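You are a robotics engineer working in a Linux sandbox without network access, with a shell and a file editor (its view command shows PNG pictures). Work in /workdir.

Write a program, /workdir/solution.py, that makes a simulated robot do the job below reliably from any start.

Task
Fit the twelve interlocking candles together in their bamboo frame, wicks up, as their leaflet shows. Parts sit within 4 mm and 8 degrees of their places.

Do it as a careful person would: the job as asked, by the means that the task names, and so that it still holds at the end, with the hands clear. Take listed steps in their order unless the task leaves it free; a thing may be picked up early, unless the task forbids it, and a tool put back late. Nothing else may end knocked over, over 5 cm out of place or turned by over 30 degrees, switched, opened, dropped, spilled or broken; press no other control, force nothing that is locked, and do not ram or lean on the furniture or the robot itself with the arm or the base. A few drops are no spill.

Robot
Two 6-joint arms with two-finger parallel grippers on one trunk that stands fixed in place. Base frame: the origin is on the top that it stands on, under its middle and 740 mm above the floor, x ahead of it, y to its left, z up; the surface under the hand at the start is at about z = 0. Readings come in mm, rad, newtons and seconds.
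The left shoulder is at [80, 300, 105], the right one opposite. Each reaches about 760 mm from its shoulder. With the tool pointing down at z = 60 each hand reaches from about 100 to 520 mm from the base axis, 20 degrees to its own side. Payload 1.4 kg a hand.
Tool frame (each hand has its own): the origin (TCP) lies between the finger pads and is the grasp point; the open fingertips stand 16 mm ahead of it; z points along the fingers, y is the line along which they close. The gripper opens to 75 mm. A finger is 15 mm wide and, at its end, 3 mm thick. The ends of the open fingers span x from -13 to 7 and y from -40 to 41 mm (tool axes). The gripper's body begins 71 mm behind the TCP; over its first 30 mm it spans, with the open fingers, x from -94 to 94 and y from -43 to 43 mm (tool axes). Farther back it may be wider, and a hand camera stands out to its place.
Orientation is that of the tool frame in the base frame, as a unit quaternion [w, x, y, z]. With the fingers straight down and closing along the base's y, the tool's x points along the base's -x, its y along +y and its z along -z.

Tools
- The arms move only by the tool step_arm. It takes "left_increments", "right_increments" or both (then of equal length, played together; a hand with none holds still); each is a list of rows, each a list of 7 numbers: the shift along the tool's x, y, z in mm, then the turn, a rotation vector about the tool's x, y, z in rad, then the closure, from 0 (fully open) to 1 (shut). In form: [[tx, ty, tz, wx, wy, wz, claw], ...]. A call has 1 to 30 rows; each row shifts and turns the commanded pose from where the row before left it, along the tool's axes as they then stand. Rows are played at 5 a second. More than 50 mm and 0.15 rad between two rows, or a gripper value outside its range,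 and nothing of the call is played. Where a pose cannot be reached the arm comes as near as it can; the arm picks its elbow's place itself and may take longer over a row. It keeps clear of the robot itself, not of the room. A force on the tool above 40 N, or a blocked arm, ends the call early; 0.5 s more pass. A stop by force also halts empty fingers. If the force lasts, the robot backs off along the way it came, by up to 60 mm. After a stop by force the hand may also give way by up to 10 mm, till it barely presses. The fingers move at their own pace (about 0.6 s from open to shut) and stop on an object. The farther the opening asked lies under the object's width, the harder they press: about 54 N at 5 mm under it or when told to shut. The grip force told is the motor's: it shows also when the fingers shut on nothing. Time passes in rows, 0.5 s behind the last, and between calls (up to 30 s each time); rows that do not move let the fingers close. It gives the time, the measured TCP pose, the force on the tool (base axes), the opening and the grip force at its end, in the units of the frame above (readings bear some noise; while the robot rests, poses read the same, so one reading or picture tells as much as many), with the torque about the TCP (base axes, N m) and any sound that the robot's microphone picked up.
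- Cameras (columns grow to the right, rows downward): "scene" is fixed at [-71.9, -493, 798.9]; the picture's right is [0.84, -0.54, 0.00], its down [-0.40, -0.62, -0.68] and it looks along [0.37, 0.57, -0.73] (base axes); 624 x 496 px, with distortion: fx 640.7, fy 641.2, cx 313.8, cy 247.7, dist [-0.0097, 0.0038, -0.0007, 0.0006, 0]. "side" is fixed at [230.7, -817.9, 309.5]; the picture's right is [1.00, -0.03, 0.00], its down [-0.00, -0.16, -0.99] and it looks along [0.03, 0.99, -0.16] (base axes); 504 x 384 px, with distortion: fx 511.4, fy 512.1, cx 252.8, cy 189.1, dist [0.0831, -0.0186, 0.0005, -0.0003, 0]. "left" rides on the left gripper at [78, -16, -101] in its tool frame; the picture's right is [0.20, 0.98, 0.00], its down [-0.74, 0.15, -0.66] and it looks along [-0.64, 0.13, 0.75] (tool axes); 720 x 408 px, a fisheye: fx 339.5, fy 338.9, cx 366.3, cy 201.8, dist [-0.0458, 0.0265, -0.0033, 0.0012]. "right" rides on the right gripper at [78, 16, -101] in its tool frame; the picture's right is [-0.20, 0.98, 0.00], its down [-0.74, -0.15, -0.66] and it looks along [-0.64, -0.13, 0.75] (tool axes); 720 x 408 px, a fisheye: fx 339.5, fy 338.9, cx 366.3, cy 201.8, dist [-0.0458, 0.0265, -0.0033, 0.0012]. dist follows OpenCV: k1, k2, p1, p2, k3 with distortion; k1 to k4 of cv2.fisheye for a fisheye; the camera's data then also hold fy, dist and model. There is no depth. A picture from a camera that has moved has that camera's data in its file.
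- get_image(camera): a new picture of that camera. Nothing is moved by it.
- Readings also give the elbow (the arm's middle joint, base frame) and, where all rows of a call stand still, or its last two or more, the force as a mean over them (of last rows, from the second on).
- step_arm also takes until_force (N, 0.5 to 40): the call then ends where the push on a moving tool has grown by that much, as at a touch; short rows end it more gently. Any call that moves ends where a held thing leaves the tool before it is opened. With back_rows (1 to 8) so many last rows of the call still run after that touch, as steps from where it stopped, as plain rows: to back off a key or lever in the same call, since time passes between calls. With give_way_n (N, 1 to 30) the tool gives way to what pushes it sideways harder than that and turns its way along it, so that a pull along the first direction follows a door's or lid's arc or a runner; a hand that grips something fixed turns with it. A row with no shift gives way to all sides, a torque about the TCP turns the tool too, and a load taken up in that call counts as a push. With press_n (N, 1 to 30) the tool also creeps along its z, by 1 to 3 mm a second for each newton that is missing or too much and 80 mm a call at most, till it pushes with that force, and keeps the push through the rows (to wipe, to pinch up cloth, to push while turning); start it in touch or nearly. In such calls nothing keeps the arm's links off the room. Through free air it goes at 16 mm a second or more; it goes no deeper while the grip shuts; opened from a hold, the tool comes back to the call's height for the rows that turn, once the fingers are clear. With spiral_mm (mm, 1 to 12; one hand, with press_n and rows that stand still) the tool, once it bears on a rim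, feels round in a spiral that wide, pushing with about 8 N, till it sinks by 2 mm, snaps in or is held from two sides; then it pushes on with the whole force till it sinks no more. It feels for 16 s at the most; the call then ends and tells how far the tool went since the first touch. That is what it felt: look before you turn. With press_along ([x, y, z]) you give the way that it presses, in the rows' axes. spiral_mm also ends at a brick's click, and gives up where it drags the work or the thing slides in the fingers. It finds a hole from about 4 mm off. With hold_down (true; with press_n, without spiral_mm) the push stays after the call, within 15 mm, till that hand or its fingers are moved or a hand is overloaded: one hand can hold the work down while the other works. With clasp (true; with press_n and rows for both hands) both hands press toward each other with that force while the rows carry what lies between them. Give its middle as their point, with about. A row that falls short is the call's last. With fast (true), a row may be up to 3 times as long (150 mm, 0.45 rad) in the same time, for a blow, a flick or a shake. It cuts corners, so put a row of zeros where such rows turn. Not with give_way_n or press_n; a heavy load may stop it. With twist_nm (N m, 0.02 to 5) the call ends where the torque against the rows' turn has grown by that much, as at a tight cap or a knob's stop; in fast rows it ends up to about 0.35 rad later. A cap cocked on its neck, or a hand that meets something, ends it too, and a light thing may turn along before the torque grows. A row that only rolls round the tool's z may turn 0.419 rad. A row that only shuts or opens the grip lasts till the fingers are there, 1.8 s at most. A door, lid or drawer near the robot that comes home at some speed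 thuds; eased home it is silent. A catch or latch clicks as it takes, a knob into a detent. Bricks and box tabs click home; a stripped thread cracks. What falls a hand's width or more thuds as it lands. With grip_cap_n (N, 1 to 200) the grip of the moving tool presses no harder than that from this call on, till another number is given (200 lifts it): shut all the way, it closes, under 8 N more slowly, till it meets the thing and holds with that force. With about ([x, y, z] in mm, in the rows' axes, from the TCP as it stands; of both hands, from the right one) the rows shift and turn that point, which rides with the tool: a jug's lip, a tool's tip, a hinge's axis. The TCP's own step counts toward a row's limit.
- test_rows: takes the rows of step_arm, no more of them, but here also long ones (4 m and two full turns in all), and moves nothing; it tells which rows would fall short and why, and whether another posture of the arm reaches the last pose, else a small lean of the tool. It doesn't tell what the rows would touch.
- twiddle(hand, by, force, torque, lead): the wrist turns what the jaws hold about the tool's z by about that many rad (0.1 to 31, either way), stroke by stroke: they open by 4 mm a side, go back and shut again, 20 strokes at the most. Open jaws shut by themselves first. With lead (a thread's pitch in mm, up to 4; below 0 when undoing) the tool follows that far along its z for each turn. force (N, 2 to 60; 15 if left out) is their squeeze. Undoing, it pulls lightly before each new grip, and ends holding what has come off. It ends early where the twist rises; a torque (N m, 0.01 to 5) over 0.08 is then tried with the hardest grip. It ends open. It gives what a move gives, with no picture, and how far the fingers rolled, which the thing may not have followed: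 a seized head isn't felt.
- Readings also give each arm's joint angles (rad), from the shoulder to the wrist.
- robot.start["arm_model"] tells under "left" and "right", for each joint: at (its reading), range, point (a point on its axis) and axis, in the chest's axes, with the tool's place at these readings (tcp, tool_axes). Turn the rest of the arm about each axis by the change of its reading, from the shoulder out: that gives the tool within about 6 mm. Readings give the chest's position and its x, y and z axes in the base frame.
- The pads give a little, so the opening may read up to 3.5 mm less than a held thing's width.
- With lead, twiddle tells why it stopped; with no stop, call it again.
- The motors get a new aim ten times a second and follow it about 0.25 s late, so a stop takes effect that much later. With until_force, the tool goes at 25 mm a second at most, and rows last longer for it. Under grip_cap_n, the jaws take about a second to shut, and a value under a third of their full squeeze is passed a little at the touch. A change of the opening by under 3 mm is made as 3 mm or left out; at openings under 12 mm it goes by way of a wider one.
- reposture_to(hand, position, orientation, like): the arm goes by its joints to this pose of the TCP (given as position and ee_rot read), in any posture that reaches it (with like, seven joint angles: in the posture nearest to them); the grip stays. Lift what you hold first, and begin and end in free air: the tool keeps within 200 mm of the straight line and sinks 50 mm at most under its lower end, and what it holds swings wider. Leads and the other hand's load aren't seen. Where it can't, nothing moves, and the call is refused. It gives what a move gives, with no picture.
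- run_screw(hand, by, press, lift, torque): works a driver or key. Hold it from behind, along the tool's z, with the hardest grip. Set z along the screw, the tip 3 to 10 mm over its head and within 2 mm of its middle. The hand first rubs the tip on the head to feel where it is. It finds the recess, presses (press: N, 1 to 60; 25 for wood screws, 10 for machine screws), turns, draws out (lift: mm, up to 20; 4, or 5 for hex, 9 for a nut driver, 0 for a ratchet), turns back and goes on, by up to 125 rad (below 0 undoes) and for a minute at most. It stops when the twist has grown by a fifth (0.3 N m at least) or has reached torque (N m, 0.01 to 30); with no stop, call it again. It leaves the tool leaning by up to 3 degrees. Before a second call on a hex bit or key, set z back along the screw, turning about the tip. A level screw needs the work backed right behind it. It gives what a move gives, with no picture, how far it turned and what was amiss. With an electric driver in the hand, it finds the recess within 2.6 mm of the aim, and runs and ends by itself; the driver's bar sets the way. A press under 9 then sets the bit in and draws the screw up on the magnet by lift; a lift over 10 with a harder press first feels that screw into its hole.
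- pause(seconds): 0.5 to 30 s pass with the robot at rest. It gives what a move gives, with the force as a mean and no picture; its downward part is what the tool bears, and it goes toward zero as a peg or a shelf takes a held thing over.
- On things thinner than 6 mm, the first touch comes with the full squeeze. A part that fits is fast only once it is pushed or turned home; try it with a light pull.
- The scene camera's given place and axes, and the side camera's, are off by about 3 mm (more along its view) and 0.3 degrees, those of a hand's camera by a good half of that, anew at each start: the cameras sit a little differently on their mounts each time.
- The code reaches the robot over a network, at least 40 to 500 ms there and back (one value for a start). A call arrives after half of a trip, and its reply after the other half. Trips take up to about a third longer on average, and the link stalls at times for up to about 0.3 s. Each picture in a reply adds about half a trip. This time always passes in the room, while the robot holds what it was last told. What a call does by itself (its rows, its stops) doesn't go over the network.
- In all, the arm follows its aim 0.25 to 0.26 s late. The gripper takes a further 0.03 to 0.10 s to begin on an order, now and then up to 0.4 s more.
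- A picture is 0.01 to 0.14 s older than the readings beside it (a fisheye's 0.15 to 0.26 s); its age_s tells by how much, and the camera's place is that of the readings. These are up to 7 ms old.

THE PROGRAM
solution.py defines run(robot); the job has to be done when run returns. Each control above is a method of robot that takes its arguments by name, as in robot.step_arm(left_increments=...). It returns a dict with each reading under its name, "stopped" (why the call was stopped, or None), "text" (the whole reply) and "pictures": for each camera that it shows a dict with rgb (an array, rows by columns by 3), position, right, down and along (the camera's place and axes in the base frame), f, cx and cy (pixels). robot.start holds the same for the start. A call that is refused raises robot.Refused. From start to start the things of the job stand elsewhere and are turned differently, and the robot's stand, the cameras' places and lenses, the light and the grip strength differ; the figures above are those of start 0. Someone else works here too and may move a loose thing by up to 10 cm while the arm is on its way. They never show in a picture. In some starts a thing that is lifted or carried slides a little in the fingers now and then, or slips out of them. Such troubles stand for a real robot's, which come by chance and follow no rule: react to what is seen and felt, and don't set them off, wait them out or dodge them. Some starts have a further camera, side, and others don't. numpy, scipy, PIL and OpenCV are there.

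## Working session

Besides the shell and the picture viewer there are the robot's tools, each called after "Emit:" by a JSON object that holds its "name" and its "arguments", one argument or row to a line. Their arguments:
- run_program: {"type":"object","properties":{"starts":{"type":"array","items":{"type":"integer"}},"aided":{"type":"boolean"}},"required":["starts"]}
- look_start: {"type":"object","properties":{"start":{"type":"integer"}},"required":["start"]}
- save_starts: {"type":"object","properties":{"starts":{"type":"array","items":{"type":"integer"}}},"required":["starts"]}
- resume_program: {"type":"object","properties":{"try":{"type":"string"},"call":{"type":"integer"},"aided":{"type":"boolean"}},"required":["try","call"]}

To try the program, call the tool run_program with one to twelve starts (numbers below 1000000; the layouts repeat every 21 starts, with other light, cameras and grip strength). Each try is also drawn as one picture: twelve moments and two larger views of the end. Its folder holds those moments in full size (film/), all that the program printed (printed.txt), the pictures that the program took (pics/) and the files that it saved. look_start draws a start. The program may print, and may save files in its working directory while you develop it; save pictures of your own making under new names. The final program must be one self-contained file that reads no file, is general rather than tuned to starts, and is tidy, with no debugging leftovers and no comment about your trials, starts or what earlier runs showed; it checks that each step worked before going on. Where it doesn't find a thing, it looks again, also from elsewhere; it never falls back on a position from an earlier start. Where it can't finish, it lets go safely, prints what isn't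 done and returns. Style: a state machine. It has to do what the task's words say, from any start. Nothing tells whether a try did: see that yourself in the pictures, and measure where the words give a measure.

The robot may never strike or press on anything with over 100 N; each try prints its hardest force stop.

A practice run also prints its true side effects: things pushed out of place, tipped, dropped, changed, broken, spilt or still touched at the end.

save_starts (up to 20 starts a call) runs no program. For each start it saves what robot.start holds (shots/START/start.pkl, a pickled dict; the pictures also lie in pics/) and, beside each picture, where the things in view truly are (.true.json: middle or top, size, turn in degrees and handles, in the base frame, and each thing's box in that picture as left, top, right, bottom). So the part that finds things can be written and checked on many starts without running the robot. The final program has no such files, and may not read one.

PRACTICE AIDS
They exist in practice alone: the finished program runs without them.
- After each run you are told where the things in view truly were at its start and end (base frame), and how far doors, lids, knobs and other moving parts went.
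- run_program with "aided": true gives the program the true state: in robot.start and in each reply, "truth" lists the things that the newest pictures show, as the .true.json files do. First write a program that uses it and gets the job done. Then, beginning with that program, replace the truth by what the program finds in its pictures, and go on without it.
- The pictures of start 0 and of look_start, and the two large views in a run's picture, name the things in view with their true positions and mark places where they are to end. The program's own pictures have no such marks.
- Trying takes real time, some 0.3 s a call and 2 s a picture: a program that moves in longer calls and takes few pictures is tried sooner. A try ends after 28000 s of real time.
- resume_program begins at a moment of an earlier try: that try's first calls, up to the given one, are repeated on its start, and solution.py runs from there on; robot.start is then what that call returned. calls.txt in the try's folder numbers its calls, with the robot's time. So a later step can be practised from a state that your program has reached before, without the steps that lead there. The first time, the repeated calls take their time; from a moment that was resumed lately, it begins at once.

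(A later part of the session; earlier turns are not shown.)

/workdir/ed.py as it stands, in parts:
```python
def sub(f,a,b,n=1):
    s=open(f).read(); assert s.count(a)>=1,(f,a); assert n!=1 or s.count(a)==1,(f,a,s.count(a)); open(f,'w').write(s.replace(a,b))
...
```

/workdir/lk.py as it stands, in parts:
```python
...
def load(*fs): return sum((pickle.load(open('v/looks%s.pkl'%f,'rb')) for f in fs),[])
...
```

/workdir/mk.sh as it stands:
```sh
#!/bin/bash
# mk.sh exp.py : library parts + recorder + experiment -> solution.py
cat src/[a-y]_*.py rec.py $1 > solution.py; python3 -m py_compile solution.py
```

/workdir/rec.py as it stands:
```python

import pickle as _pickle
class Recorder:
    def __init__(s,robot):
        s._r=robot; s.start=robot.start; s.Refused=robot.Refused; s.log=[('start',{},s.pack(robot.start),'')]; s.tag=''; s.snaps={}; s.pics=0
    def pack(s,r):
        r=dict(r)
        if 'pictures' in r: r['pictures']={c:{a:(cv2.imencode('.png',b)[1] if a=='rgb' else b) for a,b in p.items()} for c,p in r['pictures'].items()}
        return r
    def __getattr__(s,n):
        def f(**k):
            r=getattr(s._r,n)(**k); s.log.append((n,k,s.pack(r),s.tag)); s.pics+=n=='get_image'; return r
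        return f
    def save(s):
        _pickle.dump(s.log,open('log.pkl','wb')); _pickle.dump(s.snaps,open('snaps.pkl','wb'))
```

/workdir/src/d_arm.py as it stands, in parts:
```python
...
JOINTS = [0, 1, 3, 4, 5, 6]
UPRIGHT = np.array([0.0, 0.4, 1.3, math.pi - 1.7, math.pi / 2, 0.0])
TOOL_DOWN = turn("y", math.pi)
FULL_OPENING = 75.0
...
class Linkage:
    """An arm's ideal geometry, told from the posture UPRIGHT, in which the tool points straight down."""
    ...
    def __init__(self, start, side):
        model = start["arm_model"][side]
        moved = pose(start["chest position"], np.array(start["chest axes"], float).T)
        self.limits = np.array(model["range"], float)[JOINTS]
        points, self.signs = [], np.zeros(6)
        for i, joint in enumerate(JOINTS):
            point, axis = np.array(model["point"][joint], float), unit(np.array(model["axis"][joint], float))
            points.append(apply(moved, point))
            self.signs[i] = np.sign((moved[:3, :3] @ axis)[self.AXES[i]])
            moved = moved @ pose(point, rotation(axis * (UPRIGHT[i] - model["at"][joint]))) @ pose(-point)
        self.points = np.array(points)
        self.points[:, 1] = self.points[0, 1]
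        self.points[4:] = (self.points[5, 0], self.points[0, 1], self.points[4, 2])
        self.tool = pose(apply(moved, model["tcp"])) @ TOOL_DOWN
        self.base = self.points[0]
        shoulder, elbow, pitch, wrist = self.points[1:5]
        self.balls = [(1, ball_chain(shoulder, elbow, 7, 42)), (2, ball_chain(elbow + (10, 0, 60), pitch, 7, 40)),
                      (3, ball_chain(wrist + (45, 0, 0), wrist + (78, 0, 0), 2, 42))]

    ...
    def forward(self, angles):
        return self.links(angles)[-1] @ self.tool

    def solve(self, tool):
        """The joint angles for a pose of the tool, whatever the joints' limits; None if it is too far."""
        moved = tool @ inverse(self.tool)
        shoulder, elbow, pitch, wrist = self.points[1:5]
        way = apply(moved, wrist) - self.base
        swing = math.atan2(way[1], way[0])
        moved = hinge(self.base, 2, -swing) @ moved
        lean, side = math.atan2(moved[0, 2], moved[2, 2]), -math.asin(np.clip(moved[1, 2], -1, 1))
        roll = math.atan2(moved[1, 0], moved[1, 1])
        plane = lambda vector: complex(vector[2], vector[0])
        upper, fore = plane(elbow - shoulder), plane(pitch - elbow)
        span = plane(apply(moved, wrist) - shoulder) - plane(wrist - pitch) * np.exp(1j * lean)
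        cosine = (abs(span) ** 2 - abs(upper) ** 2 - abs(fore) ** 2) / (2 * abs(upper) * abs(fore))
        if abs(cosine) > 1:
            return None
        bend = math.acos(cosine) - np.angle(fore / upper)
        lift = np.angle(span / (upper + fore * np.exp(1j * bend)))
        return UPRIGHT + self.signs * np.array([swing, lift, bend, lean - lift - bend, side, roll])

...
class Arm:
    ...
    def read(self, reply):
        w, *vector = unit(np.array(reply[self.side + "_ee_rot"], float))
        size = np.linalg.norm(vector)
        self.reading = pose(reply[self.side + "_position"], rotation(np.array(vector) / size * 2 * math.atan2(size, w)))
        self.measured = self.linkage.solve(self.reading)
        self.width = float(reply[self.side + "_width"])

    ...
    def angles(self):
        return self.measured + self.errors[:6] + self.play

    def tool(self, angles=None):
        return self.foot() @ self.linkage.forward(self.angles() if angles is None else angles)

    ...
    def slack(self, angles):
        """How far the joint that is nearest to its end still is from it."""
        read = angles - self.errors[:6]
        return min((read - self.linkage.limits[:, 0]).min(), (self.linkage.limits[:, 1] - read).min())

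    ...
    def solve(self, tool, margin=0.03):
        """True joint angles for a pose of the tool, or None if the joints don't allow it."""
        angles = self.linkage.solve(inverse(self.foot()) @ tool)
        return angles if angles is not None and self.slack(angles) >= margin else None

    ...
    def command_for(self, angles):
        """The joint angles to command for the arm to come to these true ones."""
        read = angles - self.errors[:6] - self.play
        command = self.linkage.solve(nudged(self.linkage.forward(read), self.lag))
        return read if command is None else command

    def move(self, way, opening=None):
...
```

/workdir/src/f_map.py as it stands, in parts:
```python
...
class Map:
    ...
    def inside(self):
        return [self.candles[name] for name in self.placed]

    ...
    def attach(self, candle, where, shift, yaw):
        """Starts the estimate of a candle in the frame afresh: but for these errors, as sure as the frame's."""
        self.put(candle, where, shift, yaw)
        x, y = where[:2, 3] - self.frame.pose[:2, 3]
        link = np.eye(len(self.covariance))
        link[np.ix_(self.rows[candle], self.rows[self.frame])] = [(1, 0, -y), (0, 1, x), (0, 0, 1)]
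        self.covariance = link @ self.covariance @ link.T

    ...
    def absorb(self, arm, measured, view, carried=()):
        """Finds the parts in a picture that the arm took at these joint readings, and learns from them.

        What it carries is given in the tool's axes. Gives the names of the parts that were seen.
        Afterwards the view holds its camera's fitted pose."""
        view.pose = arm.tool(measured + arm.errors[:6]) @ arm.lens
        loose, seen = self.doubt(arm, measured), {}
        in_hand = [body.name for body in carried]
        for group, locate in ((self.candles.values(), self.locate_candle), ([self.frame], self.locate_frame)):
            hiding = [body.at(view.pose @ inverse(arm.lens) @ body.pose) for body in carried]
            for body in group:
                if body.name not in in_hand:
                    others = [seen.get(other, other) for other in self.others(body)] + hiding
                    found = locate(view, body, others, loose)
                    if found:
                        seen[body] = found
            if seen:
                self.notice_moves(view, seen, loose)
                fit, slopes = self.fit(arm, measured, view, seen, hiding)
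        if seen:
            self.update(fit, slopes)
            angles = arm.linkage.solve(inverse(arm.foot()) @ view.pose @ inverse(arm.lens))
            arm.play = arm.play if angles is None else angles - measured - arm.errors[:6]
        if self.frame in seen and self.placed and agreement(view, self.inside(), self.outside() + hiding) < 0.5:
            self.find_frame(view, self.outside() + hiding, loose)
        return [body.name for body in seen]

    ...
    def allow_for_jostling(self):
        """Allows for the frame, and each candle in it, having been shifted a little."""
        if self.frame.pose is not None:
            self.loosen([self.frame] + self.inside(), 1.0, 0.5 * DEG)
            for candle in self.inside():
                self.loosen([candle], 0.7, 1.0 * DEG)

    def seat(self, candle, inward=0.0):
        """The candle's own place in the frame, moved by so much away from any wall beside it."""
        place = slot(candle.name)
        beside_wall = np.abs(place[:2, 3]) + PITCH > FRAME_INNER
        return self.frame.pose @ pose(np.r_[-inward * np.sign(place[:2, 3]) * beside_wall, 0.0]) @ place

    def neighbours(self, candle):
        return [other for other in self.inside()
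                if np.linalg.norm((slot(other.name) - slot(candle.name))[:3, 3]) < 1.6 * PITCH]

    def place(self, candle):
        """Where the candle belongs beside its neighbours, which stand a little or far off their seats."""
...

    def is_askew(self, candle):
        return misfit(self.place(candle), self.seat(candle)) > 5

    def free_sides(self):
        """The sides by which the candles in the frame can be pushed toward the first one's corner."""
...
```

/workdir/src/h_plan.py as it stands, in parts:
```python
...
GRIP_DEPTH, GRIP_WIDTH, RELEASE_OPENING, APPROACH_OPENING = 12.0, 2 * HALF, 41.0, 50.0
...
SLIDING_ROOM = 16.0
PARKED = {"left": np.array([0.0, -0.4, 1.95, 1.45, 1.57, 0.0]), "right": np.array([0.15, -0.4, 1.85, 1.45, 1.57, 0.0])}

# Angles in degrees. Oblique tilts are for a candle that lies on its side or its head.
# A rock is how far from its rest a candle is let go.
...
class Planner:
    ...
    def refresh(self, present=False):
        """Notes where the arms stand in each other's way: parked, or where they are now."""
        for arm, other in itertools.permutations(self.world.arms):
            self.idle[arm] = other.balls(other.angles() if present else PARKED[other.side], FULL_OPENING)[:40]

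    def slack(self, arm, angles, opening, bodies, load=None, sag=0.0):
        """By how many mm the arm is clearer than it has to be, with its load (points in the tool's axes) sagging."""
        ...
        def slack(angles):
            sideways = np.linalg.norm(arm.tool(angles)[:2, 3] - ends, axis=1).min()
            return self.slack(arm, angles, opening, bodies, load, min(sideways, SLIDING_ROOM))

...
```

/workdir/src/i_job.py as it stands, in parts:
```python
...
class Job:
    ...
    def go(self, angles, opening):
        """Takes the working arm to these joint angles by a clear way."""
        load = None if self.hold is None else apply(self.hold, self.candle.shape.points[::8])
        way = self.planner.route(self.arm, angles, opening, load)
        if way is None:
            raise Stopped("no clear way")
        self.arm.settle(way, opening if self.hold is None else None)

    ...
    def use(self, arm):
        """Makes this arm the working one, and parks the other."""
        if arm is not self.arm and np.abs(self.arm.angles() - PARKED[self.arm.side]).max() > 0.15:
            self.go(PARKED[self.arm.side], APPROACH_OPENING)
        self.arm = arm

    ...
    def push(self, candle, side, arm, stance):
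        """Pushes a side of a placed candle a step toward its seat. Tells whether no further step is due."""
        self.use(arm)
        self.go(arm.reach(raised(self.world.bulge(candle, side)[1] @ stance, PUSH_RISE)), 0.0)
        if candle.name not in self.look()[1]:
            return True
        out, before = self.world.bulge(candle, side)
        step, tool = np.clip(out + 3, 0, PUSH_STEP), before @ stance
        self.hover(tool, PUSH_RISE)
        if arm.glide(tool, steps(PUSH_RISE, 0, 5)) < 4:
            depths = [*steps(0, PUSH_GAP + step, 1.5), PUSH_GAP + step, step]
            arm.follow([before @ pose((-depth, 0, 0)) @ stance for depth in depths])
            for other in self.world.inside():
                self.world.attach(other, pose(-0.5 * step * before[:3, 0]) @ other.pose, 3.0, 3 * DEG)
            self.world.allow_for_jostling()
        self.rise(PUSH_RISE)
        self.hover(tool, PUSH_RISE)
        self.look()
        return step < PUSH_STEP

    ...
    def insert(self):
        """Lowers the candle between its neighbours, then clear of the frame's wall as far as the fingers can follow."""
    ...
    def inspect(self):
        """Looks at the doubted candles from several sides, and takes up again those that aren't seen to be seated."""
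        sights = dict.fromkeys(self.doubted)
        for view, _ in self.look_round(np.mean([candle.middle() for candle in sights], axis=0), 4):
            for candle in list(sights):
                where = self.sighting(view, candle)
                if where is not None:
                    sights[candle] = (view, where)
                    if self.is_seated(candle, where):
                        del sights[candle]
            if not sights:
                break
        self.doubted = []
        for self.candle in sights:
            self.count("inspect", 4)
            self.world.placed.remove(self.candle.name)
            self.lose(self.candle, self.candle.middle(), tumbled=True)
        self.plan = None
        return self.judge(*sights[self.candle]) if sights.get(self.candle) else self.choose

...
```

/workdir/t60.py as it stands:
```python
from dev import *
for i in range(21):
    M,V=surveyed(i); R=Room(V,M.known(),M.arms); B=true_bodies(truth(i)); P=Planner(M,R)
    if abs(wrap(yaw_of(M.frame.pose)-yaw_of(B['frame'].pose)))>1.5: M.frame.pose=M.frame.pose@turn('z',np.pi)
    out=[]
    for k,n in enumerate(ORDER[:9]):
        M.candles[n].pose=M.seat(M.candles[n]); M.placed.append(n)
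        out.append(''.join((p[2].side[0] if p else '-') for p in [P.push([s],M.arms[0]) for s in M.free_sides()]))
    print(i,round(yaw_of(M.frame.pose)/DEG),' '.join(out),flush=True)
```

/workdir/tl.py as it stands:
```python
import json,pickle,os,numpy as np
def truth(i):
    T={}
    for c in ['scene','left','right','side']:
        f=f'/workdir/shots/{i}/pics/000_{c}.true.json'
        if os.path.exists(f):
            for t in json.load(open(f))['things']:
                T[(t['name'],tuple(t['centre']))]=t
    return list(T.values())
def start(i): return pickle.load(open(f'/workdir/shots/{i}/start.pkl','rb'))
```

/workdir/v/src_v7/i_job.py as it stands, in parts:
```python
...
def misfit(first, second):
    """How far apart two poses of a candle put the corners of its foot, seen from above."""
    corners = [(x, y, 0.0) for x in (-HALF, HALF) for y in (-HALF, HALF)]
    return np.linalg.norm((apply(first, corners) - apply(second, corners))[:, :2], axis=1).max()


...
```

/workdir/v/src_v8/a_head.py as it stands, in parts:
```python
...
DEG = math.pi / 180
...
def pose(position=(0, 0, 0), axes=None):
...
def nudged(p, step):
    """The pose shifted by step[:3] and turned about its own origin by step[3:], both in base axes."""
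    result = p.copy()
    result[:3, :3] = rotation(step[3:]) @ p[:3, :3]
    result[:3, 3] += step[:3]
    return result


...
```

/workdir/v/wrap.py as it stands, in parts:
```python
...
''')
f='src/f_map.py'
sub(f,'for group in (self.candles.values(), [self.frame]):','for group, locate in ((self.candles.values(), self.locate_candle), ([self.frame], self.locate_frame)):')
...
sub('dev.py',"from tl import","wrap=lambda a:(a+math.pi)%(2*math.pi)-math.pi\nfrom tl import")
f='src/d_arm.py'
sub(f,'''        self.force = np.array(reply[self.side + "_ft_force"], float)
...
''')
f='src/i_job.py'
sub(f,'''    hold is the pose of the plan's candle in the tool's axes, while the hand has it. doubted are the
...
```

```bash
cd /workdir; for s in 64 65; do grep PUSH runs/026_start$s/trace.txt | tr '\n' ';' | sed 's/PUSH //g'; echo; echo; done; grep -v -e glide -e settle runs/026_start65/trace.txt | awk -F'[[|]' '$2>=96 && $2<=160' | cut -c1-200
```

```text
63 yellow 3 left 25.2 -> 21.0 False;71 yellow 3 left 21.0 -> 15.1 False;79 yellow 3 left 15.1 -> 10.8 False;87 yellow 3 left 10.8 -> 6.4 False;95 yellow 3 left 6.4 -> 0.2 False;103 yellow 0 left 3.4 -> -0.3 True;111 yellow 3 left -0.1 -> -0.1 True;196 white 3 left 9.2 -> 5.0 False;204 white 3 left 5.0 -> 4.8 False;212 white 3 left 4.8 -> 4.6 True;220 yellow 3 left 0.7 -> 0.7 True;228 grey 3 left -11.3 -> -11.3 True;230 purple 3 left -19.5 -> -19.5 True;251 purple 3 left 19.0 -> 14.4 False;259 purple 3 left 14.4 -> 11.0 False;267 purple 3 left 11.0 -> 7.8 False;275 purple 3 left 7.8 -> 5.0 False;283 grey 3 left 4.9 -> -0.8 True;291 purple 3 left 1.1 -> 1.7 True;299 white 3 left 0.7 -> 0.4 True;307 yellow 3 left -23.3 -> 0.1 True;385 pink 3 left 8.1 -> 3.4 False;393 purple 3 left 4.8 -> 2.1 True;401 green 3 left 5.4 -> 2.0 False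;409 pink 3 left 2.6 -> -0.5 True;417 green 3 left 1.0 -> 0.9 True;425 teal 3 left 0.6 -> -1.1 True;

57 yellow 3 right 14.2 -> 9.9 False;65 yellow 3 right 9.9 -> 5.5 False;73 yellow 0 right 6.8 -> 0.1 False;81 yellow 3 right 5.0 -> 0.5 True;89 yellow 0 right 0.4 -> 0.0 True;162 grey 0 left 5.5 -> 0.6 False;170 yellow 3 left 0.3 -> 0.0 True;178 white 3 left 1.0 -> 1.0 True;186 grey 0 left 0.6 -> -0.5 True;194 grey 3 left 0.4 -> -0.4 True;240 purple 3 left 18.4 -> 13.4 False;248 purple 3 left 13.4 -> 8.0 False;256 grey 3 left 9.4 -> 3.9 False;264 purple 3 left 4.1 -> -0.2 False;272 white 3 left 3.4 -> -0.8 True;280 yellow 3 left -0.0 -> -0.9 True;288 grey 3 left -2.9 -> -0.7 True;296 purple 3 left -0.5 -> -0.5 True;

[97|26|55]    look yel gre pur tea gre ora bro red fra shift [-0.1 -0.4  0.1] 
[97|26|55] square_up -> choose 
[97|26|55] choose -> inspect 
[99|27|56]    look yel gre gre red bla fra shift [-0.3 -0.4  0.1] 
[99|27|56] inspect -> choose 
[100|27|57] choose -> approach white left (2, 0, 0, 50.0, 0) IN at [190.  59.]
[102|28|58]    look whi gre pur tea pin bro bla fra shift [ 1.1  1.  -0.5] 
[103|28|58] approach -> grip 
[106|28|58] grip -> carry width 34.2
[107|28|58] carry -> align width 34.2
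[108|29|59]    look whi yel pur tea pin gre blu fra shift [-0.8 -1.5 -0.9] hold change [-0.32 -0.13 -1.03] [ 0.31  0.37 -0.23] off [ 0.   -3.27 54.94] [-0.33  0.58  0.27] entry [-1.96 -0.51 -1.  ]
[110|30|59]    look whi yel pur tea pin gre blu fra shift [ 0.2  0.5 -0.2] hold change [ 0.22 -0.09 -0.55] [ 0.01 -0.1   0.06] off [ 0.09  0.64 39.25] [ 0.14  0.   -0.07] entry [-1.98 -0.52 -1.  ]
[112|30|59] align -> insert 
[116|30|60] insert -> release width 34.2
[119|30|60] release -> check 
[120|31|61]    look yel tea pin gre blu fra shift [-0.  -0.3 -0. ] 
[120|31|61]    judge white [ 0.37 -1.72  1.63] tilt 0.7 yaw -0.3
[120|31|61] check -> choose 
[120|31|61] choose -> approach grey left (0, -16, 0, 50.0, 0) IN at [434. 338.]
[122|32|62]    look gre red bla shift [-0.5 -1.1  0. ] 
[123|32|62] approach -> grip 
[126|32|62] grip -> carry width 34.3
[128|32|62] carry -> align width 34.3
[129|33|64]    look gre yel pin gre fra shift [ 0.9  3.  -2.1] hold change [ 0.85 -0.11 -0.06] [ 0.29 -0.27  0.04] off [ 0.38  3.83 53.2 ] [ 1.75 -0.58  0.17] entry [-1.8  -1.54  0.  ]
[131|34|66]    look gre yel pin gre fra shift [ 0.2 -0.  -0.1] hold change [ 0.02  0.03 -0.07] [-0.11 -0.03 -0.05] off [ 0.04  0.17 37.72] [0.1  0.04 0.09] entry [-1.8  -1.54  0.  ]
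[133|34|66] align -> insert 
[136|34|66] insert -> release width 34.3
[139|34|66] release -> check 
[140|35|68]    look yel whi pin gre fra shift [ 0.2 -0.1  0. ] 
[140|35|68]    judge grey [ 1.84 -1.11  3.78] tilt 0.5 yaw 0.5
[140|35|68] check -> press 
[146|35|68] press -> check felt 2.1
[147|36|69]    look yel whi pur pin gre fra shift [ 0.3 -0.2 -0. ] 
[147|36|69]    judge grey [ 5.53 -0.24  0.95] tilt 1.0 yaw 0.1
[147|36|69] check -> choose 
[147|36|69] choose -> approach purple left (2, 8, 0, 50.0, 0) IN at [266. -34.]
[150|37|70]    look pur pin bro fra shift [-0.9 -0.9 -0.5] 
[151|37|70] approach -> grip 
[154|37|70] grip -> carry width 34.0
[155|37|71] carry -> align width 34.0
[156|38|71]    look pur gre tea gre ora blu bro fra shift [-0.3 -0.6 -0.4] hold change [ 1.79  0.13 -0.53] [-0.16  0.02 -0.16] off [-0.34  0.92 53.92] [-0.12 -0.2   0.38] entry [-1.02 -5.32  0.  ]
[156|38|71] align -> put_aside 
[156|38|71] put_aside -> carry purple left (2, 8, 0, 50.0, 0) detour to [310. -60.] tilt 0 at None
[157|38|71] carry -> set_down width 34.0
[158|39|72]    look pur yel whi gre tea gre ora bro red fra shift [ 0.1  0.6 -0. ] hold change [-0.22  0.12  0.03] [-0.16 -0.89  0.25]
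```

```bash
cd /workdir; export OMP_NUM_THREADS=1 OPENBLAS_NUM_THREADS=1; cat > t61.py <<'E'
from dev import *
for run in sys.argv[1:]:
    d='runs/'+run; L=pickle.load(open(d+'/log.pkl','rb')); K={s:Linkage(L[0][2],s) for s in('left','right')}
    k=K['left']; sh,el,pi,wr=k.points[1:5]; pl=lambda v:complex(v[2],v[0]); straight=UPRIGHT[2]-k.signs[2]*np.angle(pl(pi-el)/pl(el-sh))
    if run==sys.argv[1]: print('limits',k.limits.T,'straight J3',straight)
    mx={s:max(r[s+'_joint angles'][3] for n,a,r,t in L if s+'_joint angles' in r) for s in K}
    print(run,mx)
    for i,(n,a,r,t) in enumerate(L):
        for key in r:
            if 'out of reach' in key:
                s=key.split()[0]; print('  ',i,t,key[:25],r[key],'rows',len(list(a.values())[0]),'from',L[i-1][2].get(s+'_joint angles') or L[i-2][2].get(s+'_joint angles'),'to',r[s+'_joint angles'])
E
python3 t61.py 026_start62 025_start62 026_start64 017_start42 017_start44 017_start45 017_start50 017_start52 017_start54 017_start55 017_start57 019_start43 019_start46 019_start47 019_start48 019_start53 019_start58
```

```text
limits [[-2.58 -1.54  0.03 -1.54  0.03 -2.06]
 [ 3.02  2.06  3.05  1.54  3.11  2.06]] straight J3 0.23984404386295544
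026_start62 {'left': 2.449, 'right': 2.426}
   397 choose right hand out of reach,  row 21 (row 21: joint 4 at its end (1 is at the shoulder); short by 3.0 mm and 0.0 rad) rows 25 from [0.897, 0.593, 0.0, 1.086, 1.267, 1.546, -0.689] to [0.15, -0.428, 0.0, 1.838, 1.527, 1.552, 0.073]
   596 choose right hand out of reach,  row 13 (row 13: joint 4 at its end (1 is at the shoulder); short by 4.0 mm and 0.017 rad) rows 17 from [0.841, 0.648, 0.0, 0.991, 1.304, 1.541, 0.056] to [0.15, -0.438, 0.0, 1.848, 1.527, 1.548, 0.073]
   742 inspect right hand out of reach,  row 13 (row 13: joint 4 at its end (1 is at the shoulder); short by 4.0 mm and 0.0 rad) rows 17 from [0.843, 0.654, 0.0, 0.979, 1.311, 1.546, 0.059] to [0.14, -0.415, 0.0, 1.833, 1.529, 1.545, 0.058]
025_start62 {'left': 2.452, 'right': 2.431}
026_start64 {'left': 2.508, 'right': 1.897}
017_start42 {'left': 2.52, 'right': 2.346}
017_start44 {'left': 2.382, 'right': 1.951}
017_start45 {'left': 2.627, 'right': 2.524}
017_start50 {'left': 2.48, 'right': 2.292}
017_start52 {'left': 2.478, 'right': 2.407}
017_start54 {'left': 2.569, 'right': 1.904}
017_start55 {'left': 2.55, 'right': 2.409}
017_start57 {'left': 2.545, 'right': 1.904}
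019_start43 {'left': 2.777, 'right': 1.897}
019_start46 {'left': 2.538, 'right': 1.897}
019_start47 {'left': 2.564, 'right': 2.295}
019_start48 {'left': 2.566, 'right': 1.906}
019_start53 {'left': 2.697, 'right': 1.908}
019_start58 {'left': 2.484, 'right': 2.374}
```

```bash
cd /workdir; export OMP_NUM_THREADS=1 OPENBLAS_NUM_THREADS=1; cat > /tmp/e.py <<'E'
import sys; sys.path.insert(0,'/workdir')
from ed import *
sub('src/h_plan.py','''PARKED = {"left": np.array([0.0, -0.4, 1.95, 1.45, 1.57, 0.0]), "right": np.array([0.15, -0.4, 1.85, 1.45, 1.57, 0.0])}
''','')
sub('src/d_arm.py','''TOOL_DOWN = turn''','''PARKED = {"left": np.array([0.0, -0.4, 1.95, 1.45, 1.57, 0.0]), "right": np.array([0.15, -0.4, 1.85, 1.45, 1.57, 0.0])}
STRETCHED_ELBOW = 0.55
TOOL_DOWN = turn''')
sub('src/d_arm.py','''        self.limits = np.array(model["range"], float)[JOINTS]
''','''        self.limits = np.array(model["range"], float)[JOINTS]
        self.limits[2, 0] = STRETCHED_ELBOW
''')
sub('src/d_arm.py','''whatever the joints' limits; None if it is too far."""''','''whatever the joints' limits; stretched out if it is too far."""''')
sub('src/d_arm.py','''        if abs(cosine) > 1:
            return None
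        bend = math.acos(cosine) -''','''        bend = math.acos(np.clip(cosine, -1, 1)) -''')
sub('src/d_arm.py','''return angles if angles is not None and self.slack(angles) >= margin else None''','''return angles if self.slack(angles) >= margin else None''')
sub('src/d_arm.py','''        command = self.linkage.solve(nudged(self.linkage.forward(read), self.lag))
        return read if command is None else command
''','''        return self.linkage.solve(nudged(self.linkage.forward(read), self.lag))
''')
sub('src/d_arm.py','''    def tool(self, angles=None):''','''    def parked(self):
        return PARKED[self.side] + self.errors[:6]

    def tool(self, angles=None):''')
sub('src/f_map.py','''            arm.play = arm.play if angles is None else angles - measured - arm.errors[:6]''','''            arm.play = angles - measured - arm.errors[:6]''')
sub('src/h_plan.py','other.angles() if present else PARKED[other.side]','other.angles() if present else other.parked()')
sub('src/i_job.py','''np.abs(self.arm.angles() - PARKED[self.arm.side]).max() > 0.15:
            self.go(PARKED[self.arm.side], APPROACH_OPENING)''','''np.abs(self.arm.angles() - self.arm.parked()).max() > 0.15:
            self.go(self.arm.parked(), APPROACH_OPENING)''')
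sub('src/i_job.py','''        self.plan = None
        self.go(PARKED[self.arm.side], APPROACH_OPENING)''','''        self.plan = None
        self.go(self.arm.parked(), APPROACH_OPENING)''')
sub('src/f_map.py','''    def is_askew(self, candle):
        return misfit(self.place(candle), self.seat(candle)) > 5
''','''    def is_askew(self, candle):
        """Whether the candle's neighbours stand too far off their seats for it to draw them back."""
        return any(np.linalg.norm((other.pose - self.seat(other))[:2, 3]) > 6 for other in self.neighbours(candle))
''')
sub('src/i_job.py','''            for other in self.world.inside():
                self.world.attach(other, pose(-0.5 * step * before[:3, 0]) @ other.pose, 3.0, 3 * DEG)
            self.world.allow_for_jostling()
''','''            self.world.allow_for_push(before[:3, 0], step)
''')
sub('src/f_map.py','''    def seat(self, candle, inward=0.0):''','''    def allow_for_push(self, outward, step):
        """Allows for the candles in the frame having come nearer to their seats from this side, by up to a step."""
        for candle in self.inside():
            out = (candle.pose - self.seat(candle))[:3, 3] @ outward
            self.attach(candle, pose(-np.clip(out, 0, step / 2) * outward) @ candle.pose, 3.0, 3 * DEG)
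        self.allow_for_jostling()

    def seat(self, candle, inward=0.0):''')
E
python3 /tmp/e.py; grep -n 'linkage.solve' src/*.py; python3 - <<'E'
import pickle,glob
for d in sorted(glob.glob('runs/01[79]_start*')+glob.glob('runs/026*')):
    L=pickle.load(open(d+'/log.pkl','rb')); print(d[5:],[min(r[s+'_joint angles'][3] for n,a,r,t in L if s+'_joint angles' in r) for s in('left','right')],end='; ')
E
```

```text
src/d_arm.py:135:        self.measured = self.linkage.solve(self.reading)
src/d_arm.py:197:        angles = self.linkage.solve(inverse(self.foot()) @ tool)
src/d_arm.py:259:        return self.linkage.solve(nudged(self.linkage.forward(read), self.lag))
src/f_map.py:102:            angles = arm.linkage.solve(inverse(arm.foot()) @ view.pose @ inverse(arm.lens))
017_start42 [0.445, 0.977]; 017_start44 [0.67, 0.604]; 017_start45 [1.018, 1.028]; 017_start50 [0.583, 1.272]; 017_start52 [0.71, 0.829]; 017_start54 [0.744, 1.272]; 017_start55 [0.84, 0.939]; 017_start57 [0.654, 0.497]; 019_start43 [0.782, 0.88]; 019_start46 [0.89, 1.271]; 019_start47 [0.951, 0.77]; 019_start48 [0.749, 0.756]; 019_start53 [0.436, 0.885]; 019_start58 [0.833, 0.925]; 026_start61 [0.805, 0.365]; 026_start62 [0.979, 0.297]; 026_start63 [0.337, 0.918]; 026_start64 [0.777, 1.271]; 026_start65 [0.658, 0.482]; 
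```

```bash
cd /workdir; export OMP_NUM_THREADS=1 OPENBLAS_NUM_THREADS=1; cat > /tmp/e.py <<'E'
import sys; sys.path.insert(0,'/workdir')
from ed import *
sub('src/d_arm.py','''        self.limits[2, 0] = STRETCHED_ELBOW
''','')
sub('src/d_arm.py','STRETCHED_ELBOW = 0.55','STRETCHED_ELBOW = 0.4')
sub('src/d_arm.py','''        read = angles - self.errors[:6]
        return min((read - self.linkage.limits[:, 0]).min(), (self.linkage.limits[:, 1] - read).min())''','''        read, (lower, upper) = angles - self.errors[:6], self.linkage.limits.T
        return min((read - lower).min(), (upper - read).min(), min(angles[2], read[2]) - STRETCHED_ELBOW)''')
E
python3 /tmp/e.py; (python3 t15.py 0 1 2 3 4 5 6 7 8 9 10 > v/o1.txt 2>&1) & python3 t15.py 11 12 13 14 15 16 17 18 19 20 > v/o2.txt 2>&1; wait; cat v/o1.txt v/o2.txt | cut -d' ' -f1-2,4- > v/n.txt; cat v/o3.txt v/o4.txt | cut -d' ' -f1-2,4- | diff - v/n.txt; python3 t60.py | grep -e '-[lr -]' -e '[lr]-'
```

```text
8c8
< 7 ok yel:l3/0/8(14) l0/24/0(14)  gre:l1/0/0(9) l0/8/0(14) 
---
> 7 ok yel:l3/0/8(14) l0/24/0(14)  gre:l1/0/0(9) l0/8/0(14)  blu:r3/0/0(-58) l1/-8/0(-60) 
17,18c17,18
< 16 ok tea:r3/0/0(-3) r1/8/0(14)  blu:r2/0/0(-20) l0/0/0(-57)  red:l3/-24/8(3) l3/0/0(14) 
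< 17 ok whi:r2/0/0(14) l2/0/0(-95)  tea:r2/0/0(14) l2/-8/0(-82) 
---
> 16 ok tea:r3/0/0(-3) r1/8/0(14)  blu:r2/0/0(-20) r1/16/0(14)  red:l3/-24/8(3) l3/0/0(14) 
> 17 ok whi:r2/0/0(14) l2/0/0(-95)  tea:r2/0/0(14) l2/0/0(-95) 
0 93 ll lll llll llll llll llll -lll llll -ll
7 174 ll lll llll llll llll llll rlll llll -ll
14 -26 rl lrl ll-l llll llll llll rlll llll lll
15 172 ll lll llll llll llll llll -lll llll -ll
16 -179 ll lll llll llll llll llll llll llll -ll
18 -174 ll lll llll llll llll llll llll llll -ll
20 67 ll llr lrl- lr-- r--r --rr -rr- rr-- ---
```

```bash
cd /workdir; ./mk.sh dbg.py; rm -rf v/src_v8; cp -r src v/src_v8; df -h /workdir | tail -1
```

```text
/dev/vda        252G  7.9G   74G  10% /
```

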